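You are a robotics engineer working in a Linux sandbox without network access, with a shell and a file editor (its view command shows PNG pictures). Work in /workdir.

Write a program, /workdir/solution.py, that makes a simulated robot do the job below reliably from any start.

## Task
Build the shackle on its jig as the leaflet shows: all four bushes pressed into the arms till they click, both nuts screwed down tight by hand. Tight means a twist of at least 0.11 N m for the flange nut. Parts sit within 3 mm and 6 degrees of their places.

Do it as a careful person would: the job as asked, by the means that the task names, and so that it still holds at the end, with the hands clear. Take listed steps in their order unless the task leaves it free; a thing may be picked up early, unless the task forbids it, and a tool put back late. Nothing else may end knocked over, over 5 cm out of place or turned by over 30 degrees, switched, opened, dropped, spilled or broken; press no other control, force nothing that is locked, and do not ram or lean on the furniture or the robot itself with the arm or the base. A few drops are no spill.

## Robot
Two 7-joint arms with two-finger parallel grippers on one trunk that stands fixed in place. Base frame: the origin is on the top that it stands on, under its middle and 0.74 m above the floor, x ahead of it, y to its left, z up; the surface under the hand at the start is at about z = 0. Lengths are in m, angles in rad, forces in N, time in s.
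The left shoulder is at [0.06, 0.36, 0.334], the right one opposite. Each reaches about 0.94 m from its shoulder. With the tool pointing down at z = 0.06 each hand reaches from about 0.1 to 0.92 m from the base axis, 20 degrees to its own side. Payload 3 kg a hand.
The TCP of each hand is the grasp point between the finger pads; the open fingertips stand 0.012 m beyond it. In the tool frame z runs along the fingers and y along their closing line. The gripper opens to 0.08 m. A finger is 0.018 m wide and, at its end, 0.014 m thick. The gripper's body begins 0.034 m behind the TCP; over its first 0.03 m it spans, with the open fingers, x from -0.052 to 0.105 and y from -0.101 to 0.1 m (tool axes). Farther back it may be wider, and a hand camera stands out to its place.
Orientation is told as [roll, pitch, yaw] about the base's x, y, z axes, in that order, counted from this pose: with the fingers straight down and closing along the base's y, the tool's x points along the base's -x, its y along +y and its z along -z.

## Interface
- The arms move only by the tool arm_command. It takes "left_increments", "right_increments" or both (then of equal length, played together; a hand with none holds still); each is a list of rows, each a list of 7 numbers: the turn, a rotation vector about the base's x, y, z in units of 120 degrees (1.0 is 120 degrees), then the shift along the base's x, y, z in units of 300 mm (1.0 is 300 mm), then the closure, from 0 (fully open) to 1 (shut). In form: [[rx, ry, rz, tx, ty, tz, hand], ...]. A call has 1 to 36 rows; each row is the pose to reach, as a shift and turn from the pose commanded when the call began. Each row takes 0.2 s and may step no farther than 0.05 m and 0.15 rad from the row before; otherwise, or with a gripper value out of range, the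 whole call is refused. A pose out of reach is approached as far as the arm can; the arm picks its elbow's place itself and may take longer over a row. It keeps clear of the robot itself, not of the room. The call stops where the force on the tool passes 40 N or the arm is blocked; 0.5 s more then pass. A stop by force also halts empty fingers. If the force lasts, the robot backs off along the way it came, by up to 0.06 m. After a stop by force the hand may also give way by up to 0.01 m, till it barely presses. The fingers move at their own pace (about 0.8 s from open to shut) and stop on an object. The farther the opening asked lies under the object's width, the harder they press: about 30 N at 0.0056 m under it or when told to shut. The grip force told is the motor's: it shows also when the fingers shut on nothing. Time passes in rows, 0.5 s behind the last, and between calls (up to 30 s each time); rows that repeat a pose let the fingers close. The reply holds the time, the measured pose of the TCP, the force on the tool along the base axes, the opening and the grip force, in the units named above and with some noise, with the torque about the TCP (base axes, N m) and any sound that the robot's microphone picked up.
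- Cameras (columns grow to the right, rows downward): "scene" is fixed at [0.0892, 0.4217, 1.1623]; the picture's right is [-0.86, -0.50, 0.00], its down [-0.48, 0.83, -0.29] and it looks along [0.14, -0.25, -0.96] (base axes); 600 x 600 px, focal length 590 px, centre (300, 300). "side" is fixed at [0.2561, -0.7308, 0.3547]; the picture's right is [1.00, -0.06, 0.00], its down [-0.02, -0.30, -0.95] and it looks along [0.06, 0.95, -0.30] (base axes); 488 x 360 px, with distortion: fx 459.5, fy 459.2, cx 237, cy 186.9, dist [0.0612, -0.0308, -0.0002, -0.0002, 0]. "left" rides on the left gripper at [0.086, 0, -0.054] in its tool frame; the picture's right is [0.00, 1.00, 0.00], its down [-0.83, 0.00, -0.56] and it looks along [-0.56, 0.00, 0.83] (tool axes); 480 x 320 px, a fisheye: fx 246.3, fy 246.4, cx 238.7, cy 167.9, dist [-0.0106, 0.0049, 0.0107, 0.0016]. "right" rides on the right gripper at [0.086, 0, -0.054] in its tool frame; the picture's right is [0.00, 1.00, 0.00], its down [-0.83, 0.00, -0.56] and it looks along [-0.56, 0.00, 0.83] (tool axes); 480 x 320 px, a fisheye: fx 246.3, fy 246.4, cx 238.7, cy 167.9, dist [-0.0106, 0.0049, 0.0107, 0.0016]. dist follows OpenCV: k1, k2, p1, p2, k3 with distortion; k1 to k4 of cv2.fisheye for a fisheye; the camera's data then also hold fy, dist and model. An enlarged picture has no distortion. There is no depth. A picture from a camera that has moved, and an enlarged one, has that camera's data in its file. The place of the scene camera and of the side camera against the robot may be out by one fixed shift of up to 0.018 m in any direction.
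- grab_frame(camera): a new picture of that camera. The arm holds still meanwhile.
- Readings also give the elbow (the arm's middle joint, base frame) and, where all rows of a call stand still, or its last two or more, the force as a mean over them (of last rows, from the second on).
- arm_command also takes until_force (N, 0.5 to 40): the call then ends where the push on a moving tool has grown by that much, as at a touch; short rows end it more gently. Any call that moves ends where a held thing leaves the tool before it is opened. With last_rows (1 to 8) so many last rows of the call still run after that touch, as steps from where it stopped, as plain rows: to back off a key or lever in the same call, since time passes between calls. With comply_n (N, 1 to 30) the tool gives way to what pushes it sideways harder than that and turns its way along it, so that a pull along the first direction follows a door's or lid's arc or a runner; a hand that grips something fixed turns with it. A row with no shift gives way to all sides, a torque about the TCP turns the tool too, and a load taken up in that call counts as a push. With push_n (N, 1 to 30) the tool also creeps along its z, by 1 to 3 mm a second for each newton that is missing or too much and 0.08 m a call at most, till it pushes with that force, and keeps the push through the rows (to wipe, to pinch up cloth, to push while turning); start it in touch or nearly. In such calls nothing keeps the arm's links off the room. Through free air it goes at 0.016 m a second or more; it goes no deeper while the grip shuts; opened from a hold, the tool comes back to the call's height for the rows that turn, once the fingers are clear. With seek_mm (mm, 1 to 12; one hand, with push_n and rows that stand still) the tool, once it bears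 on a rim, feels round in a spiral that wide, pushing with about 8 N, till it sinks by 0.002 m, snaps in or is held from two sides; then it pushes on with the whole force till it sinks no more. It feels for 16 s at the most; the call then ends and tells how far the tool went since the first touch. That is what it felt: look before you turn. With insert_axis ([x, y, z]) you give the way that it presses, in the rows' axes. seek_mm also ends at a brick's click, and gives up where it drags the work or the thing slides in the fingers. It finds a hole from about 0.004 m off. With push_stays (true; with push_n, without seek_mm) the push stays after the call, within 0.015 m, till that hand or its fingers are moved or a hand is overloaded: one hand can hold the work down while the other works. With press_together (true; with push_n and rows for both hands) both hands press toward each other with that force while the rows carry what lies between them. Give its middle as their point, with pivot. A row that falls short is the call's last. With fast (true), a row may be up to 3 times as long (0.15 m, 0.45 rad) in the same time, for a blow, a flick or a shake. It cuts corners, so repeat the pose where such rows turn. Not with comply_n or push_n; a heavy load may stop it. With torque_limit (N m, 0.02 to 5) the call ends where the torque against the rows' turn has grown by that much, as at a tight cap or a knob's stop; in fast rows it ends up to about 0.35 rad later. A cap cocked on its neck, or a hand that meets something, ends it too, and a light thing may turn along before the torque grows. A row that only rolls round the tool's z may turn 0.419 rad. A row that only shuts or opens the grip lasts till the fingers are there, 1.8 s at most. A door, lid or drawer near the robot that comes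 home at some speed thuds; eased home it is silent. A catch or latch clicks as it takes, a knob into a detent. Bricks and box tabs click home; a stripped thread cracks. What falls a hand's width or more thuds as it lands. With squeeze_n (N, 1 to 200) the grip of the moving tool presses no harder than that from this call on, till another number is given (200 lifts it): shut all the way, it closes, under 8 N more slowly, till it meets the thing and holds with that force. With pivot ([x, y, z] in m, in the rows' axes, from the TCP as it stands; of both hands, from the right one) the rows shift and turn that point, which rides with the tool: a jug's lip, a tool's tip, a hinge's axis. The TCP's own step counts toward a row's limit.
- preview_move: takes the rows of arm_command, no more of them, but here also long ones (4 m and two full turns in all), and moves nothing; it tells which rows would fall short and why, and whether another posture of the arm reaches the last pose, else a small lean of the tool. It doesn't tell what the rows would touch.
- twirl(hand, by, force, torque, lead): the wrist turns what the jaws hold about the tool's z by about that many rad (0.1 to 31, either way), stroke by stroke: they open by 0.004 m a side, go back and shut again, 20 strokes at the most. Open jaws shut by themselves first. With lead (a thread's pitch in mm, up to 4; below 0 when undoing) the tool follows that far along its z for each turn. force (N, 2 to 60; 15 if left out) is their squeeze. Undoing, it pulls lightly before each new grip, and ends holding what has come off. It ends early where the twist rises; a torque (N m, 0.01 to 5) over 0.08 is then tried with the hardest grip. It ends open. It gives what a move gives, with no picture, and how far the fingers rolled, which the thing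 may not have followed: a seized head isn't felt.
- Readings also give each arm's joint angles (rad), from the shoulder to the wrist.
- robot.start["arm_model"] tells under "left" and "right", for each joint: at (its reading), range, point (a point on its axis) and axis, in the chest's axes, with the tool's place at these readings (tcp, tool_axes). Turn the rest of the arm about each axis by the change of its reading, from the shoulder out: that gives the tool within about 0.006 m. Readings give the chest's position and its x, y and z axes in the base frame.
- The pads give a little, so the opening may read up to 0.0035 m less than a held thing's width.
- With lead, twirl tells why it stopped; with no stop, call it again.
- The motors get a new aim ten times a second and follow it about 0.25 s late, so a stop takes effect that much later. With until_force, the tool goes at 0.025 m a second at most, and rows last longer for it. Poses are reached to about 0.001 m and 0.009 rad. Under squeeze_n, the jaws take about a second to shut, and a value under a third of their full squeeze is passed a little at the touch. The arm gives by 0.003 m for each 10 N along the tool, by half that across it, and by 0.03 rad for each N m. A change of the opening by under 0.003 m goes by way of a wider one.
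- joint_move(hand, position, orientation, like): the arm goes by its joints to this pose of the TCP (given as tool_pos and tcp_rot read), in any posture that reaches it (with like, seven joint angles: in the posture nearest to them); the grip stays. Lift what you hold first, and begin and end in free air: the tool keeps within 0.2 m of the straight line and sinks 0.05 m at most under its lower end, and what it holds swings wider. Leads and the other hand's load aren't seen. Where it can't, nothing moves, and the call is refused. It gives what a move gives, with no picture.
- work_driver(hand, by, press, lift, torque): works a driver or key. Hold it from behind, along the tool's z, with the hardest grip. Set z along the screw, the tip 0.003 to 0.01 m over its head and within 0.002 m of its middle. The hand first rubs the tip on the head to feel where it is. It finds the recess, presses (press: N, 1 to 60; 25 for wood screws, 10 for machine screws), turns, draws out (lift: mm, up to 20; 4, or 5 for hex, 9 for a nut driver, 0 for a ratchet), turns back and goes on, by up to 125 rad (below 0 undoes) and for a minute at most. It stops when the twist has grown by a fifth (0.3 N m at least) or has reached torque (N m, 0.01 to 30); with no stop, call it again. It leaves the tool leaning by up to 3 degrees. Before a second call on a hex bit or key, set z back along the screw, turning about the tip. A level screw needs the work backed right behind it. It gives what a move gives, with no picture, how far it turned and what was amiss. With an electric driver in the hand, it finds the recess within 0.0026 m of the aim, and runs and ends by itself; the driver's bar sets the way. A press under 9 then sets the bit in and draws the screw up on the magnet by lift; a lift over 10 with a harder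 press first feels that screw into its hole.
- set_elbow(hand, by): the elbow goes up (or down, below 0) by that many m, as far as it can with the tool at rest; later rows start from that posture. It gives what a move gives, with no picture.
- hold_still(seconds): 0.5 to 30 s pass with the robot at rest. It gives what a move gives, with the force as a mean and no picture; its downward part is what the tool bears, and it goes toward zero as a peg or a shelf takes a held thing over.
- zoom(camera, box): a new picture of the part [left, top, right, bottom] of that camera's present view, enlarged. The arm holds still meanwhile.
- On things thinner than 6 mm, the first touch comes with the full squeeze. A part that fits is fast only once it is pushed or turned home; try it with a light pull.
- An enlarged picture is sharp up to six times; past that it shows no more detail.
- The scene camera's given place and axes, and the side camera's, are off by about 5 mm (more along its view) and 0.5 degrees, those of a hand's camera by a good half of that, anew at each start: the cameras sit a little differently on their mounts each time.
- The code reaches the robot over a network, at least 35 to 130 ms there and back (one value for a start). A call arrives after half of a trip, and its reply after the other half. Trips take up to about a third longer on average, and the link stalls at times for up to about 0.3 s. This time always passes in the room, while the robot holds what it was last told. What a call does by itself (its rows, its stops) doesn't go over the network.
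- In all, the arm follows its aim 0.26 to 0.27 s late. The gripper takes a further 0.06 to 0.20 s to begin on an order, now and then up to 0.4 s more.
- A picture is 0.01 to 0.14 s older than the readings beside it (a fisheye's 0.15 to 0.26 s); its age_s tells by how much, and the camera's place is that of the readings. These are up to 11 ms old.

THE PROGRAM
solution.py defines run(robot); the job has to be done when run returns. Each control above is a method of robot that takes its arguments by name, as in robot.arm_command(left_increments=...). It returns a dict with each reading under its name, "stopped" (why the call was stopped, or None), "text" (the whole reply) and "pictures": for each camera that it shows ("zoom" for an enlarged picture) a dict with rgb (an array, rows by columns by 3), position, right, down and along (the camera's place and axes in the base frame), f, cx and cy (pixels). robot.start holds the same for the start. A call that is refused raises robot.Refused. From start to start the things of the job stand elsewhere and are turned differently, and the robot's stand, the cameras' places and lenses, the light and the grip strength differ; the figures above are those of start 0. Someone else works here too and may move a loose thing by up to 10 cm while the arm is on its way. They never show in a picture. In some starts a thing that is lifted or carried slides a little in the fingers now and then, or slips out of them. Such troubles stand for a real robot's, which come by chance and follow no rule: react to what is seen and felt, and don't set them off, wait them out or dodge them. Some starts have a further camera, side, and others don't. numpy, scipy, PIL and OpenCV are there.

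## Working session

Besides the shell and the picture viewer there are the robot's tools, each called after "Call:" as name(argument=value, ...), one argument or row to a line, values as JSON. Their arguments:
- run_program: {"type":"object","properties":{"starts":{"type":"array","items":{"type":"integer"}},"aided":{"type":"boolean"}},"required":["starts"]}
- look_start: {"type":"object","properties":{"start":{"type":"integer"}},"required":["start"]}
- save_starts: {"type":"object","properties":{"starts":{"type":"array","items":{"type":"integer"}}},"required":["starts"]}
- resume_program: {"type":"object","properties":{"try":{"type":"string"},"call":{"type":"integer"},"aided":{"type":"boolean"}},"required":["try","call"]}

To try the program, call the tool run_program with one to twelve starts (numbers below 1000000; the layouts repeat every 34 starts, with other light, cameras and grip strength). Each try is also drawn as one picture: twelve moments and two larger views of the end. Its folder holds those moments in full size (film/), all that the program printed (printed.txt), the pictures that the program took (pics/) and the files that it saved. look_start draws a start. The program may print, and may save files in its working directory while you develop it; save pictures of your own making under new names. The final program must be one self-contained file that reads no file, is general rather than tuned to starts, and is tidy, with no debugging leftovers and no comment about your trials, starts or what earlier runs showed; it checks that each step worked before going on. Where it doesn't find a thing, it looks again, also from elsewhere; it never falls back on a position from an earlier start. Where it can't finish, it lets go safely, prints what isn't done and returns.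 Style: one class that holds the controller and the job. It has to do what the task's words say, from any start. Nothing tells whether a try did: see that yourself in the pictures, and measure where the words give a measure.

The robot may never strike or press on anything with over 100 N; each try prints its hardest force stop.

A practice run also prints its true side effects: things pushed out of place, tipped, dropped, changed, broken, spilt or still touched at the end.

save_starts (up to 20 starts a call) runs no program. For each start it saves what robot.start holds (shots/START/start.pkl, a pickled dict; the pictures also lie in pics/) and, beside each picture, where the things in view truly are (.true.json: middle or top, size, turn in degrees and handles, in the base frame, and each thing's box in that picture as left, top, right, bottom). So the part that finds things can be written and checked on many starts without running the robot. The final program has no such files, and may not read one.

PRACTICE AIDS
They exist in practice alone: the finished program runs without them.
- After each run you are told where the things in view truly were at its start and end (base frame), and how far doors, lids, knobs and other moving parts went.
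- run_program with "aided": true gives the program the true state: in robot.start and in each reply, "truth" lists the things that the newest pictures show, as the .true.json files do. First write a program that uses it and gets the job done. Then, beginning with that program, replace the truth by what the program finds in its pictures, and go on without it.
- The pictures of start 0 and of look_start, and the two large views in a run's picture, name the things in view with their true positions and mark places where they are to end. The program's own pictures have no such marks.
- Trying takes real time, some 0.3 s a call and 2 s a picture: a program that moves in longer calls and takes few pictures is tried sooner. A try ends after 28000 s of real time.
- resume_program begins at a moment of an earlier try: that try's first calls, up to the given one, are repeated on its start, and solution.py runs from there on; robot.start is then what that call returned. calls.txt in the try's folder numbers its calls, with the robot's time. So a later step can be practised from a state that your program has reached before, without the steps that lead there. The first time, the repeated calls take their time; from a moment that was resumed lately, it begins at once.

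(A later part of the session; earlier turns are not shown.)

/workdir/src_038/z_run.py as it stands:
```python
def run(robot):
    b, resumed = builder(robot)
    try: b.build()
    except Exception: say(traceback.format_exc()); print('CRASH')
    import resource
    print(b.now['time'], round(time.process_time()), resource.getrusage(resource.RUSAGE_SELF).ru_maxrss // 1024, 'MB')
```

```bash
cd /workdir; ls; wc -l src/*.py; cat mk.sh
```

```text
__pycache__
c1.py
c2.py
c3.py
c4.py
cal.npy
cal_left.npy
dv.py
e1.py
e2.py
ed.py
eng0.py
f1.py
fitjig.py
fitparts.py
g1.py
g2.py
g3.py
g4.py
g5.py
g6.py
g7.py
g8.py
lib0.py
mk.sh
mo0.py
mont.py
mos.py
mount8.pkl
mt.py
n1.py
n2.py
near.pkl
p1.py
p2.py
p3.py
p4.py
pics
q1.py
q2.py
q3.py
q4.py
q5.py
q6.py
r1.py
r2.py
r3.py
runs
s1.py
s10.py
s11.py
s12.py
s13.py
s14.py
s15.py
s16.py
s17.py
s18.py
s19.py
s2.py
s20.py
s21.py
s22.py
s23.py
s24.py
s25.py
s26.py
s27.py
s28.py
s3.py
s4.py
s5.py
s6.py
s7.py
s8.py
s9.py
sh.py
shots
solution.py
src
src_035
src_038
start0
stress.txt
t1.py
t2.py
t3.py
t4.py
t5.py
t6.py
t7.py
t8.py
tab.py
tru.py
v
z_drag.py
z_probe2.py
z_probe3.py
z_probe_old.py
z_run_main.py
   362 src/a_geo.py
   473 src/b_vision.py
   318 src/c_motion.py
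   108 src/d_look.py
   515 src/e_job.py
   106 src/z_dev.py
     6 src/z_run.py
  1888 total
#!/bin/bash
cd /workdir; rm -f resume.pkl resume.txt
cat src/[a-e]_*.py src/z_dev.py src/z_run.py > solution.py
if [ -n "$1" ]; then cp runs/$1/state$2.pkl resume.pkl; echo $2 > resume.txt; fi
python -m pyflakes solution.py 2>/dev/null; python -m py_compile solution.py
```

```bash
cd /workdir; cat src/a_geo.py src/b_vision.py
```

```text
"""Builds the shackle on its jig, with the hand cameras and the sense of force.

Lengths are in mm, angles in rad. A pose is a 4 x 4 matrix, in the base frame unless told otherwise.
"""
from functools import cache
from heapq import merge
from itertools import cycle, islice, product, tee
from operator import attrgetter
from types import SimpleNamespace as Record

import cv2
import numpy as np
from numpy import pi, radians
from numpy.linalg import inv, norm
from scipy.optimize import least_squares
from scipy.spatial import cKDTree
from scipy.spatial.transform import Rotation


# ---------------------------------------------------------------- poses

def frame(axes=np.eye(3), origin=(0, 0, 0)):
    pose = np.eye(4)
    pose[:3, :3], pose[:3, 3] = axes, origin
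    return pose


def shift(x=0, y=0, z=0):
    return frame(origin=(x, y, z))


def turn(axis, angle):
    i, j = {'x': (1, 2), 'y': (2, 0), 'z': (0, 1)}[axis]
    pose = np.eye(4)
    pose[i, i] = pose[j, j] = np.cos(angle)
    pose[j, i], pose[i, j] = np.sin(angle), -np.sin(angle)
    return pose


def nudge(step):
    """The pose of a shift and a rotation vector."""
    return frame(Rotation.from_rotvec(step[3:]).as_matrix(), step[:3])


def difference(start, end):
    """The shift and the rotation vector from one pose to another, along the base's axes."""
    return end[:3, 3] - start[:3, 3], Rotation.from_matrix(end[:3, :3] @ start[:3, :3].T).as_rotvec()


def carry(pose, points):
    return np.asarray(points) @ pose[:3, :3].T + pose[:3, 3]


def apart(first, second):
    """How far two poses differ, with a turn of 0.01 rad counted as 1 mm."""
    way, spin = difference(first, second)
    return norm(way) + 100 * norm(spin)


def spin_of(pose):
    """The turn about z that a pose's x has, seen from above."""
    return turn('z', np.arctan2(pose[1, 0], pose[0, 0]))


def lean(pose):
    """The angle between a pose's z and straight up."""
    return np.arccos(np.clip(pose[2, 2], -1, 1))


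# ---------------------------------------------------------------- shapes

def tube(radius, low, high, x=0, y=0, bevels=(0, 0), hole=False):
    return Record(sides=0, x=x, y=y, a=radius, b=radius, low=low, high=high, bevels=bevels, hole=hole)


def bore(radius, low, high, x=0, y=0, bevel=0):
    return tube(radius, low, high, x, y, (-bevel, -bevel), True)


def hexagon(flats, low, high, x=0, hole=False):
    return Record(sides=6, x=x, y=0, a=flats / 2, b=flats / 2, low=low, high=high, bevels=(0, 0), hole=hole)


def block(half_x, half_y, low, high, x=0, y=0):
    return Record(sides=4, x=x, y=y, a=half_x, b=half_y, low=low, high=high, bevels=(0, 0), hole=False)


def distance(solids, points):
    """About how far each point lies outside the solids; below zero inside them."""
    x, y, z = points[..., 0], points[..., 1], points[..., 2]
    result = np.full(x.shape, 1e3, x.dtype)
    for solid in solids:
        u, v, beyond = np.abs(x - solid.x), np.abs(y - solid.y), (solid.low - z, z - solid.high)
        if solid.sides == 4:
            across = np.maximum(u - solid.a, v - solid.b)
        elif solid.sides == 6:
            across = np.maximum(u, 0.5 * u + 0.866 * v) - solid.a
        else:
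            across = np.sqrt(u * u + v * v) - solid.a
        for bevel, end in zip(solid.bevels, beyond):
            if bevel:
                across += bevel * np.clip(1 + end / abs(bevel), 0, 1)
        if solid.hole:
            result = np.maximum(result, -np.maximum(across, np.maximum(*beyond) - 1))
        else:
            result = np.minimum(result, np.maximum(across, np.maximum(*beyond)))
    return result


def line(start, end, step):
    """Points along a line, each with the line's direction."""
    start, way = np.array(start, float), np.subtract(end, start)
    count = max(1, round(norm(way) / step))
    return np.c_[start + np.outer((np.arange(count) + 0.5) / count, way), np.tile(way / norm(way), (count, 1))]


def corners(solid):
    if solid.sides == 4:
        return np.array([(1, 1), (-1, 1), (-1, -1), (1, -1)]) * (solid.a, solid.b) + (solid.x, solid.y)
    angles = pi / 6 + pi / 3 * np.arange(solid.sides)
    return np.c_[np.cos(angles), np.sin(angles)] * solid.a / 0.866 + (solid.x, solid.y)


def rim(solid, z, step, inset=0):
    """Points round a solid at one height, each with the rim's direction."""
    if solid.sides:
        ends = corners(solid)
        return np.vstack([line((*ends[i - 1], z), (*ends[i], z), step) for i in range(solid.sides)])
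    angles = np.linspace(0, 2 * pi, max(8, round(2 * pi * solid.a / step)), endpoint=False)
    cos, sin, radius = np.cos(angles), np.sin(angles), solid.a - inset
    return np.c_[solid.x + radius * cos, solid.y + radius * sin, z + 0 * cos, -sin, cos, 0 * cos]


def skin(solids, step):
    """Points all over the surface of the solids."""
    points = []
    for solid in (each for each in solids if not each.hole):
        for z in np.linspace(solid.low, solid.high, 2 + int((solid.high - solid.low) / step)):
            points += [rim(solid, z, step)[:, :3], [(*corner, z) for corner in corners(solid)] or np.zeros((0, 3))]
        xs, ys = (np.linspace(-half, half, 3 + 2 * int(half / step / 2))[1:-1] for half in (solid.a, solid.b))
        faces = np.array(list(product(xs + solid.x, ys + solid.y, (solid.low, solid.high))))
        points.append(faces[distance([solid], faces) < 0.1])
    points = np.vstack(points)
    return points[distance(solids, points) > -0.5]


def shape(solids, step, marks=()):
    """A thing's model: its solids (holes last), the edges that pictures show, and points on its surface."""
    edges = [rim(mark, mark.high, step) for mark in marks]
    for solid in solids:
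        for z, inward, bevel in zip((solid.low, solid.high), (1, -1), solid.bevels):
            edges += [rim(solid, z, step, bevel)] + [rim(solid, z + inward * abs(bevel), step)] * bool(bevel)
        edges += [line((*corner, solid.low), (*corner, solid.high), step) for corner in corners(solid)]
    edges = np.vstack(edges)
    return Record(solids=solids, marks=marks, step=step, edges=edges[distance(solids, edges[:, :3]) > -0.3],
                  skin=skin(solids, 3 * step))


HALF_SPAN = 55
ENDS = (-HALF_SPAN, HALF_SPAN)
LINKS, RINGS = ('arm', 'spacer'), ('bush', 'nut')
PLATE = 12
SOCKET_TOP = 19.9
BOLT_LENGTH = 91.6
BOLT_TOP = PLATE + BOLT_LENGTH
BOARD = [block(115, 115, 0, PLATE)] + [block(20, 7, PLATE, 20, 71, y) for y in (-27, 27)]
PEG_ROW = (-70, 8.5, 73.5)
PAD_EDGES = (((8.75, 9.4, -5), (8.75, 9.4, 8)), ((8.75, 0.5, 9.7), (8.75, 8.5, 9.7)), ((-8, 8.35, -5.3), (8, 8.35, -5.3)),
             ((-8.75, 0.5, -5.45), (-8.75, 7.5, -5.45)), ((-8.75, 0, -5), (-8.75, 0, 0)))
SHAPES = {
    'bolt': shape([hexagon(19, 0, 8), tube(9.5, 8, 10.4), tube(13.45, 10.4, 12), tube(5.9, 12, 88),
                   tube(5, 88, BOLT_LENGTH)], 1.2),
    'bush': shape([tube(9.85, 0, 12, bevels=(1.1, 0)), tube(14.95, 12, 20, bevels=(0, 0.8)),
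                   bore(6.45, 0, 20, bevel=1)], 1.2),
    'nut': shape([tube(12.95, 0, 2.8, bevels=(0, 1)), hexagon(19, 2.8, 13), bore(6.35, 0, 13)], 1.2),
    'arm': shape([block(45, 11.05, 0.8, 13.2)] + [tube(17.8, 0, 14, x, bevels=(1.35, 1.35)) for x in ENDS]
                 + [bore(10.15, 0, 14, x, bevel=1) for x in ENDS], 1.8),
    'spacer': shape([block(45, 4.05, 2, 20)] + [tube(12.9, 0, 22, x, bevels=(0.65, 0.65)) for x in ENDS]
                    + [bore(6.45, 0, 22, x, bevel=1.15) for x in ENDS], 1.8),
    'jig': shape([block(99.2, 49, 0, PLATE)] + [tube(17.95, PLATE, SOCKET_TOP, x) for x in ENDS]
                 + [hexagon(20.1, PLATE + 1, SOCKET_TOP, x, hole=True) for x in ENDS], 2.2,
                 [tube(2.5, PLATE, 14.6, x, y) for x, y in product((-90, 90), (-40, 40))]
                 + [block(34.9, 5.45, PLATE, 12.1, 0, 41)]),
    'spacer board': shape(BOARD + [tube(5.8, PLATE, 20, -72, -y) for y in PEG_ROW], 2.5),
    'bolt board': shape(BOARD + [tube(5.8, PLATE, 20, -72, y) for y in PEG_ROW]
                        + [tube(16.5, PLATE, 20, 0, y) for y in (-44, 44)]
                        + [bore(11.5, PLATE + 1, 20, 0, y) for y in (-44, 44)], 2.5),
    'leaflet': shape([block(210, 150, -3, 0, y=150)], 5),
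    'pad': Record(solids=[], edges=np.vstack([line(*ends, 0.4) for ends in PAD_EDGES])),
}
SHAPES['leaflet'].skin = skin([block(222, 155, -70, 8, y=150)], 15)
ROBOT = ([tube(73, 0, 340, 60, y) for y in (-360, 360)] + [block(75, 100, 0, 25, 0, y) for y in (-360, 360)]
         + [tube(52, 0, 40), tube(46, 40, 60), tube(32, 60, 86), block(58, 26, 86, 109, 18), tube(28, 109, 300, -10)])
KEEP_OUT = [tube(radius, low, high, 60, y) for y in (-360, 360) for radius, low, high in ((100, 45, 105), (88, 105, 340))]
BACK, FLANK, TABLE_HALF = 710, 1020, 680
ROBOT_SKIN = skin(ROBOT + KEEP_OUT, 12)
SHOULDERS = {hand: skin([block(125, 70, 235, 420, 60, y), tube(85, 420, 720, 60, y)], 25)
             for hand, y in (('left', 360), ('right', -360))}

DOWN = turn('y', pi)
CAMERA_TILT = -0.597
MOUNT = shift(86, 0, -54) @ turn('y', CAMERA_TILT) @ turn('z', pi / 2)
PAD_HALF, PAD_END = 9, 12.5
HAND_BODY = [block(21, 103, -50, -34), block(26, 103, -75, -50), block(32, 103, -114, -75),
             block(11, 16, -82, -46, -41), block(18, 14, -83, -49, 89.5), block(16, 14, -100, -77, 44),
             block(8, 14, -90, -70, 68), tube(46, -165, -112), block(25, 50, -162, -112, 0, 49),
             tube(60, -267, -165)]
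HAND_SKIN = skin(HAND_BODY, 18)
OPEN_TIPS = np.array(list(product((-PAD_HALF, PAD_HALF), (-54, -40, 40, 54), (PAD_END,))))


def fingers(width):
    """The solids of the fingers at an opening, in the tool's frame."""
    layers = ((PAD_HALF, 7.5, -7, PAD_END), (10.5, 11, -22, -7), (10.5, 14, -34, -22))
    return [block(half, thick, low, high, 0, side * (width / 2 + thick))
            for side in (-1, 1) for half, thick, low, high in layers]


def headroom(points):
    """How far the points keep from the table, from the frame at the back of the bench and from its sides."""
    return min(points[:, 2].min(), BACK - points[:, 0].max(), FLANK - np.abs(points[:, 1]).max())


def base_room(tips):
    """How far fingertips keep outside the ring round each arm's base that the robot bars them from."""
    tips = tips[tips[:, 2] < 350]
    return np.hypot(tips[:, 0] - 60, np.abs(tips[:, 1]) - 360).min(initial=200) - 95


def hand_room(pose, opening, things, points):
    """How much more room than it needs a hand has among the things and points."""
    hull = carry(pose, HAND_SKIN)
    rough = min(headroom(hull), distance(KEEP_OUT, hull[::2]).min() + 2, base_room(carry(pose, OPEN_TIPS)))
    if rough < 2:
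        return rough - 4
    local = carry(inv(pose), points[points[:, 2] > min(hull[:, 2].min(), pose[2, 3] - 30) - 25])
    local = local[(np.abs(local - (25, 0, -125)) < (115, 130, 170)).all(1)].astype('f4')
    tips = carry(pose, list(product((-PAD_HALF, PAD_HALF), np.outer((-1, 1), opening / 2 + np.array((0, 7, 15))).ravel(),
                                    (PAD_END,))))
    near = [thing for thing in things if norm(thing.pose[:2, 3] - pose[:2, 3]) < 200 and pose[2, 3] < 150]
    return min(headroom(hull) - 4, distance(HAND_BODY, local).min(initial=30) - 4,
               2 * distance(fingers(opening), local).min(initial=30) - 2, 8 * gaps(tips, near).min() - 6)


def tool(point, yaw=0, pitch=0):
    """A tool pose; a pitch over zero puts the camera on the upper side."""
    return shift(*point) @ turn('z', yaw) @ turn('y', pitch) @ DOWN


def touches(place, opening, pitches, count, roll=0, short=0):
    """Offers of tool poses, from so many sides, whose lowest fingertip edge is just over a place, or short of it."""
    return [Record(pose=(place @ spin @ shift(short * np.sign(pitch)) @ turn('x', roll) @ turn('y', pitch) @ DOWN
                         @ shift(PAD_HALF * np.sign(pitch), (opening / 2 + 14) * np.sign(roll), -PAD_END - 1.5)),
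                   opening=opening, cost=abs(roll) * 3 + short / 3)
            for spin, pitch in product(spins(count), radians(pitches))]


def viewpoint(point, yaw, pitch, reach):
    """The tool pose whose camera has a point in the middle of its picture, that far away."""
    pose = tool((0, 0, 0), yaw, pitch)
    return shift(*(np.array(point) - carry(pose @ MOUNT, (0, 0, reach)))) @ pose


def gaps(points, things):
    """How far each point lies from the table and from the things."""
    return np.min([points[:, 2]] + [distance(SHAPES[thing.kind].solids, carry(inv(thing.pose), points))
                                    for thing in things], 0)


def middle(kind):
    return np.array((0, 0, SHAPES[kind].skin[:, 2].max() / 2))


def grounded(kind, pose):
    """The pose of a part that is turned so and lies on a level top, with its middle over the origin."""
    pose = frame(pose[:3, :3]) @ shift(*-middle(kind))
    return shift(z=-carry(pose, SHAPES[kind].skin)[:, 2].min()) @ pose


def entry(kind, seat):
    """How high over its seat a part first meets the socket or the bolts."""
    return (SOCKET_TOP if kind == 'bolt' else BOLT_TOP) - carry(seat, SHAPES[kind].skin)[:, 2].min()


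# ---------------------------------------------------------------- grips

def spins(count):
    return [turn('z', 2 * pi * i / count) for i in range(count)]


def flip(kind):
    """The move that turns a part upside down."""
    return shift(*middle(kind)) @ turn('x', pi) @ shift(*-middle(kind))


def symmetries(kind):
    """The moves that leave a part as it is. An arm takes its bushes from one side only."""
    if kind == 'spacer':
        return [spin @ side for spin in spins(2) for side in (np.eye(4), flip(kind))]
    return spins({'arm': 2, 'bush': 12}.get(kind, 6))


def holds(kind, width, point, axes=np.eye(4), round_faces=False, cost=0, depths=(7, 9, 10.5), asides=(0, -5, 5)):
    """Tool poses in a part's frame, pitched all round, whose pads meet the part at a point.

    The point lies at one of the depths beyond the pads' middle and at one of the asides from it.
    """
    found = []
    for pitch, depth, aside in product(range(-180, 180, 10), depths, asides):
        pose = shift(*point) @ axes @ turn('y', radians(pitch)) @ DOWN @ shift(aside, 0, -depth)
        local = carry(inv(pose), SHAPES[kind].skin)
        if distance(fingers(width + 1), local).min() > 0.3 and distance(HAND_BODY, local).min() > 3:
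            found.append(Record(pose=pose, width=width, round_faces=round_faces,
                                cost=cost + 0.12 * abs(aside) + 0.04 * (depth - depths[0]) ** 2))
    return found


def bar_holds(kind, width, depths):
    """Holds on a link: on its bar, near the middle or farther out, and on the two faces of an eye."""
    level = middle(kind)[2]
    return [hold for side in (-1, 1) for hold in
            holds(kind, width, (9 * side, 0, level), depths=depths, asides=(0,))
            + holds(kind, width, (20 * side, 0, level), cost=0.3, depths=depths, asides=(0,))
            + holds(kind, width, (28 * side, 0, level), cost=0.4, depths=depths, asides=(0,))
< truncated lines 325-569 >
...ponse(field, *trace(picture, edges, view @ np.array(trials))).mean(1)
    return trials[scores.argmax()]


def fit_grip(kind, grasp, pictures, reach, with_flats):
    """The grasp that pictures from the holding hand show, though the part may have slid that far, and how clearly.

    With flats, a bolt's head is looked at too, for how it is turned.
    """
    hand = pictures[0].tool
    seen = hand @ inv(grasp)
    slides = [hand @ shift(x, 0, z) @ turn('y', angle) @ inv(grasp) for x, z, angle in
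              product(np.arange(-8, 8.1, 0.8), np.arange(-8, reach + 0.1, 0.8), radians(range(-12, 13, 3)))]

    def fitted(pose, play, reaches=(2, 1.5, 1, 0.7, 0.5, 0.4, 0.3)):
        return refine(kind, pose, pictures, (play, 0.4, play / 2, 0.004, 0.02 * play, 0.004), reaches, hand)

    stayed, slid = fitted(seen, 1), fitted(search(kind, seen, pictures, slides, 0.6), 10)
    depths = [(inv(pictures[0].camera) @ each.pose @ (*middle(kind), 1))[2] for each in (stayed, slid)]
    best = slid if slid.clear > max(0.26, (1.06 + 0.03 * np.ptp(depths)) * stayed.clear) else stayed
    if with_flats and kind == 'bolt' and not hides_head(grasp):
        best = max((fitted(best.pose @ turn('z', angle), 0.5, (0.8, 0.6, 0.4)) for angle in radians(range(-30, 30, 3))),
                   key=CLEAR)
    return inv(best.pose) @ hand, best.clear


def fit_mounts(jig, pictures, overview):
    """How the cameras sit on the hands and where the jig is.

    The pictures show the jig's two sockets in turn; those of the overview show the finger pads too.
    """
    sockets = np.array([(x, 0, SOCKET_TOP, 1) for x in ENDS] * (len(pictures) // 2))
    seen = [inv(picture.camera) @ search('jig', jig, [picture], shifted(jig, 16, 1.3), 0.9) for picture in pictures]
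    spread = np.r_[5, 5, 0.01, 1e-5, 1e-5, 0.02, (3, 3, 6, 0.005, 0.005, 0.005) * 2]
    pictures = pictures + showing(overview, jig[:3, 3], 0)
    pads = [(find_edges(Record(**vars(picture)), False), np.diag((1, side, 1, 1)) @ shift(y=picture.width / 2))
            for picture, side in product(overview, (-1, 1))
            if showing([picture], carry(picture.tool, (0, side * picture.width / 2, 0)), -5)]

    def mounts(values):
        return {hand: MOUNT @ nudge(row) for hand, row in zip(SIDES, values[6:].reshape(2, 6))}

    def place(values):
        mount, pose = mounts(values), jig @ nudge(values[:6])
        return ([inv(picture.tool @ mount[picture.hand]) @ pose for picture in pictures]
                + [inv(mount[picture.hand]) @ pad for picture, pad in pads])

    def misses(scaled):
        ours, theirs = (np.einsum('nij,nj->ni', poses[:len(seen)], sockets) for poses in (place(scaled * spread), seen))
        return np.r_[500 * (ours[:, :2] / ours[:, 2:3] - theirs[:, :2] / theirs[:, 2:3]).ravel(), scaled]

    values, kinds = least_squares(misses, 0 * spread, loss='soft_l1').x * spread, ['jig'] * len(pictures)
    values = fit(kinds, pictures, place, spread, (3, 2.5, 2, 1.5, 1), values)
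    values = fit(kinds + ['pad'] * len(pads), pictures + [picture for picture, _ in pads], place, spread,
                 (3, 2.5, 2, 1.5, 1, 1, 0.7, 0.5, 0.5), values)
    return mounts(values), jig @ nudge(values[:6])


def shifted(pose, reach, step):
    """The pose at all places of a level grid round it."""
    steps = np.arange(-reach, reach + step / 2, step)
    return [shift(x, y) @ pose for x, y in product(steps, steps)]


def showing(pictures, point, radius):
    """Those of the pictures that show something within that radius of a point."""
    def shows(picture):
        local = carry(inv(picture.camera), point)
        return local[2] > 0 and np.abs(project(picture, local) - 240).max() < 240 + radius * picture.f / local[2]
    return [picture for picture in pictures if shows(picture)]


# ---------------------------------------------------------------- searching the table

FLAT = (3, 3, 1e-3, 1e-5, 1e-5, 0.2)
LOOSE = (3, 3, 3, 0.1, 0.1, 0.2)
CELL, LEVEL, BORDER = 2, 4, 110
AREA = np.array(((20, -700), (620, 700)))


def edge_maps(pictures):
    """From pictures taken straight down: gives, for a level and one of 8 directions, a map of its edges."""
    size = (AREA[1] - AREA[0]) // CELL + 2 * BORDER
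    sources, maps = [], {}
    for picture in pictures:
        shrink = picture.camera[2, 3] / picture.f / CELL
        angle = 2 * np.arctan2(picture.camera[1, 0], picture.camera[0, 0])
        mixing = np.array(((np.cos(angle), np.sin(angle)), (np.sin(angle), -np.cos(angle))), 'f4')
        layers = np.dstack([ridges(picture, 0.7 / shrink) @ mixing, picture.free / np.float32(2)])
        sources.append((picture, shrink, cv2.resize(layers, None, fx=shrink, fy=shrink, interpolation=cv2.INTER_AREA)))

    def level_maps(level):
        total = np.zeros((*size, 3), 'f4')
        grid = np.array(((0, CELL, AREA[0, 0] - CELL * BORDER), (CELL, 0, AREA[0, 1] - CELL * BORDER),
                         (0, 0, level * LEVEL), (0, 0, 1)), float)
        for picture, shrink, layers in sources:
            u, v = (picture.centre + 0.5) * shrink - 0.5
            warp = np.array(((picture.f * shrink, 0, u), (0, picture.f * shrink, v), (0, 0, 1)))
            warp = warp @ inv(picture.camera)[:3] @ grid
            ends = np.array(list(product((0, len(layers)), (0, len(layers)), (1,)))) @ inv(warp).T
            ends = np.clip(ends[:, :2] / ends[:, 2:], 0, size[::-1]).astype(int)
            (left, top), (right, bottom) = ends.min(0), ends.max(0)
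            if left < right and top < bottom:
                total[top:bottom, left:right] += cv2.warpPerspective(
                    layers, warp @ ((1, 0, left), (0, 1, top), (0, 0, 1)), (right - left, bottom - top),
                    flags=cv2.INTER_LINEAR | cv2.WARP_INVERSE_MAP)
        u, v = (100 * total[..., i] / (total[..., 2] + 0.3) for i in (0, 1))
        return [np.clip(cv2.addWeighted(u, np.cos(a), v, np.sin(a), 0), -30, 90).astype('i1')
                for a in np.arange(8) * pi / 4]

    def get(level, direction):
        if level not in maps:
            maps[level] = level_maps(level)
        return maps[level][direction]

    return get


def top_edges(kind, rest):
    """The edges that a thing resting so shows from above, in the axes of its support."""
    overhead = Record(f=1, centre=np.array((2, 2)), free=np.ones((5, 5), 'u1'))
    edges = outline(SHAPES[kind], overhead, inv(shift(z=3000) @ DOWN) @ rest)
    edges = np.c_[carry(rest, edges[:, :3]), edges[:, 3:] @ rest[:3, :3].T]
    taken = np.unique(np.round(edges[:, :2] / SHAPES[kind].step), axis=0, return_inverse=True)[1].ravel()
    order = np.argsort(-edges[:, 2], kind='stable')
    edges = edges[np.sort(order[np.unique(taken[order], return_index=True)[1]])]
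    edges = edges[edges[:, 2] < 108]
    return edges[np.linspace(0, len(edges) - 1, min(len(edges), 90)).astype(int)]


def scan(maps, kind, rest, heights, yaws, count):
    """The likeliest poses, each with its score, of a thing that rests so on one of the heights."""
    size = (AREA[1] - AREA[0]) // CELL
    edges, poses = top_edges(kind, rest), []
    best, which = np.zeros(size, 'i2'), np.zeros(size, 'i2')
    for height, yaw in product(heights, yaws):
        pose = shift(z=height) @ turn('z', yaw)
        points = np.round(carry(pose, edges[:, :3]) / (CELL, CELL, LEVEL)).astype(int) + (BORDER, BORDER, 0)
        directions = np.round((np.arctan2(edges[:, 4], edges[:, 3]) + yaw + pi / 2) * 8 / pi).astype(int) % 8
        total = np.zeros(size, 'i2')
        for (i, j, level), direction in zip(points, directions):
            total += maps(level, direction)[i:i + size[0], j:j + size[1]]
        which[total > best] = len(poses)
        best = np.maximum(best, total)
        poses.append(pose @ rest)
    peaks = np.argwhere((best == cv2.dilate(best, np.ones((11, 11), 'u1'))) & (best > 0))
    peaks = peaks[np.argsort(-best[tuple(peaks.T)])[:count]]
    return [(best[i, j] / 100 / len(edges), shift(*(AREA[0] + CELL * np.array((i, j)))) @ poses[which[i, j]])
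            for i, j in peaks]


def rests(kind, tilts, heights, span, step, spread=LOOSE, rolls=(0,)):
    """Ways for a part to lie: tilted and rolled by so many degrees, on these heights, turned in steps through a span."""
    return [Record(kind=kind, pose=grounded(kind, turn('y', radians(tilt)) @ turn('x', radians(roll))), heights=heights,
                   spread=spread, yaws=radians(np.arange(0, span, step))) for tilt, roll in product(tilts, rolls)]


KIT = {'bolt': 2, 'arm': 2, 'bush': 4, 'spacer': 1, 'nut': 2}
PLATES = ('jig', 'bolt board', 'spacer board')
TOPS = (0, PLATE)
LEDGES = (0, PLATE, 20)
LONG_PARTS = (rests('arm', [0], LEDGES, 180, 3, FLAT) + rests('spacer', [0], TOPS, 180, 3)
              + rests('spacer', [7], [0], 360, 3))
ROUND_PARTS = (rests('bolt', [0], TOPS, 60, 15, FLAT) + rests('bush', (0, 180), TOPS, 1, 1, FLAT)
               + rests('nut', (0, 180), TOPS, 60, 10, FLAT))
TIPPED_PARTS = (rests('bolt', [95], TOPS, 360, 4) + rests('arm', [7], TOPS, 360, 3)
                + [way for kind in LINKS for way in rests(kind, [0], TOPS, 180, 3, rolls=[90])]
                + rests('bush', (35, 66, 90, 145), TOPS, 360, 15) + rests('nut', (45, 105, 140), TOPS, 360, 15))
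USUAL_PARTS = LONG_PARTS + ROUND_PARTS + TIPPED_PARTS
PERCHED_PARTS = ([way for kind in LINKS for way in rests(kind, [0], range(16, 91, 6), 180, 4, rolls=(0, 90))
                  + rests(kind, (8, 16, 24, 32, 42), LEDGES, 360, 4, rolls=(0, 90))]
                 + rests('bolt', (15, 60, 72, 84, 104, 115), LEDGES, 360, 6) + rests('bolt', (0, 95), (20, 28), 360, 6)
                 + [way for kind in RINGS for way in rests(kind, (20, 120, 160), TOPS, 360, 20)
                    + rests(kind, (0, 66, 90, 180), (20, 28, 38, 82), 360, 20)])


def has_colour(kind, pose, pictures):
    """Whether the pictures show a fair share of a part's own colour at a pose, if it is blue, black or of brass."""
    fitting = []
    for picture in showing(pictures, carry(pose, middle(kind)), 25):
        pixels = project(picture, carry(inv(picture.camera) @ pose, SHAPES[kind].skin))
        red, green, blue = sample(picture.rgb, pixels)[sample(picture.free, pixels) > 1].T
        own = {'arm': blue > 1.25 * red, 'spacer': green < 0.5 * np.median(picture.rgb[::8, ::8]), 'nut': blue < 0.55 * red}
        fitting += list(own.get(kind, red >= 0))
    return sum(fitting) > 0.15 * len(fitting)


def raised(kind, pose, things):
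    """A fitted pose, lifted out of the table or a plate where it has sunk in a little."""
    body, plates = carry(pose, SHAPES[kind].skin), [thing for thing in things if thing.kind in PLATES]
    sunk = (PLATE * (gaps(body * (1, 1, 0) + (0, 0, PLATE / 2), plates) < -3) - body[:, 2]).max()
    return shift(z=sunk * (0 < sunk < 6)) @ pose


def lies_at_rest(kind, pose, things):
    """Whether a part touches the table or one of the things, the jig being the first, without reaching into any."""
    points = carry(pose, SHAPES[kind].skin)
    room = np.minimum(gaps(points, things), distance(ROBOT, points) + 12)
    on_table = np.abs(points[:, 1] - things[0].pose[1, 3]).max() < TABLE_HALF
    return on_table and -4 < room.min() < 3.5 and (room < -1.5).mean() < 0.08


def find_parts(pictures, known, wanted):
    """Finds up to so many parts of each kind among the known things, the clearest first."""
    found, wanted = [], dict(wanted)
    for ways, least, wholly in ((LONG_PARTS, 0.36, True), (ROUND_PARTS, 0.45, True), (USUAL_PARTS, 0.38, True),
                                (USUAL_PARTS + PERCHED_PARTS, 0.15, False)):
        if not any(wanted.values()):
            break
        for picture in pictures:
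            blank(find_edges(picture), ROBOT, np.eye(4))
        for thing in known + found:
            explain(pictures, thing, wholly)
        maps, offers = edge_maps(pictures), []
        for way in (each for each in ways if wanted.get(each.kind)):
            poses = (pose for _, pose in scan(maps, way.kind, way.pose, way.heights, way.yaws, 40)
                     if lies_at_rest(way.kind, pose, known + found) and has_colour(way.kind, pose, pictures))
            for pose in islice(poses, wanted[way.kind] + 3):
                views = showing(pictures, carry(pose, middle(way.kind)), 25)
                offers.append((refine(way.kind, pose, views, way.spread, (3, 2, 1.5, 1, 1)), views))
        for offer, views in sorted(offers, key=lambda pair: -pair[0].clear):
            pose = raised(offer.kind, offer.pose, known)
            if (offer.clear > least and wanted[offer.kind] and lies_at_rest(offer.kind, pose, known + found)
                    and clearness(offer.kind, offer.pose, views) > 0.85 * offer.clear):
                wanted[offer.kind] -= 1
                explain(pictures, offer, wholly)
                found.append(Record(kind=offer.kind, pose=pose, clear=offer.clear))
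    return found


# ---------------------------------------------------------------- close looks

def right_way_round(pose, pictures):
    """An arm's pose, turned over if need be: its eyes are of bare metal on top and blue underneath."""
    votes = 0
    for picture, x in product(pictures, ENDS):
        placed = inv(picture.camera) @ pose
        way = inv(placed)[:3, 3] - (x, 0, 7)
        pixels = project(picture, carry(placed, rim(tube(13.7, 0, 14, x), 14 * (way[2] > 0), 2)[:, :3]))
        red, _, blue = sample(picture.rgb, pixels)[sample(picture.free, pixels) > 0].T
        votes += (way[2] / norm(way)) ** 3 * ((blue > 1.6 * red) - 0.6).sum()
    return pose @ flip('arm') if votes > 0.2 else pose


def fit_closely(kind, pose, pictures):
    """Fits a part to close pictures; with a single one, it may be some way from the pose."""
    if len(pictures) == 1:
        pose = search(kind, pose, pictures, shifted(pose, 7, 0.7), 0.6)
    if kind == 'nut':
        pose = search(kind, pose, pictures, [pose @ turn('z', angle) for angle in radians(range(-30, 30, 2))], 0.3)
    level = min(lean(pose), pi - lean(pose)) < 0.02 and kind != 'spacer'
    spread = (1, 1, 0.1, 0.002, 0.002, 0.05) if level else (1, 1, 1, 0.05, 0.05, 0.05)
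    return refine(kind, pose, pictures, spread, (2, 1.5, 1, 0.7, 0.5, 0.4))


def find_anew(kind, pose, pictures):
    """The pose that close pictures show for a part, which may be upside down or, if small, have tipped."""
    starts = [pose, pose @ flip(kind)] if kind in RINGS and len(pictures) == 1 else [pose]
    best = max((fit_closely(kind, start, pictures) for start in starts), key=CLEAR)
    if kind in RINGS and best.clear < 0.43:
        place = shift(*carry(pose, middle(kind))[:2], carry(pose, SHAPES[kind].skin)[:, 2].min())
        others = [fit_closely(kind, place @ turn('z', yaw) @ way.pose, pictures)
                  for way in USUAL_PARTS if way.kind == kind for yaw in way.yaws[::2]]
        best = max([best] + [other for other in others if other.clear > 0.43], key=CLEAR)
    return right_way_round(best.pose, pictures) if kind == 'arm' else best.pose
```

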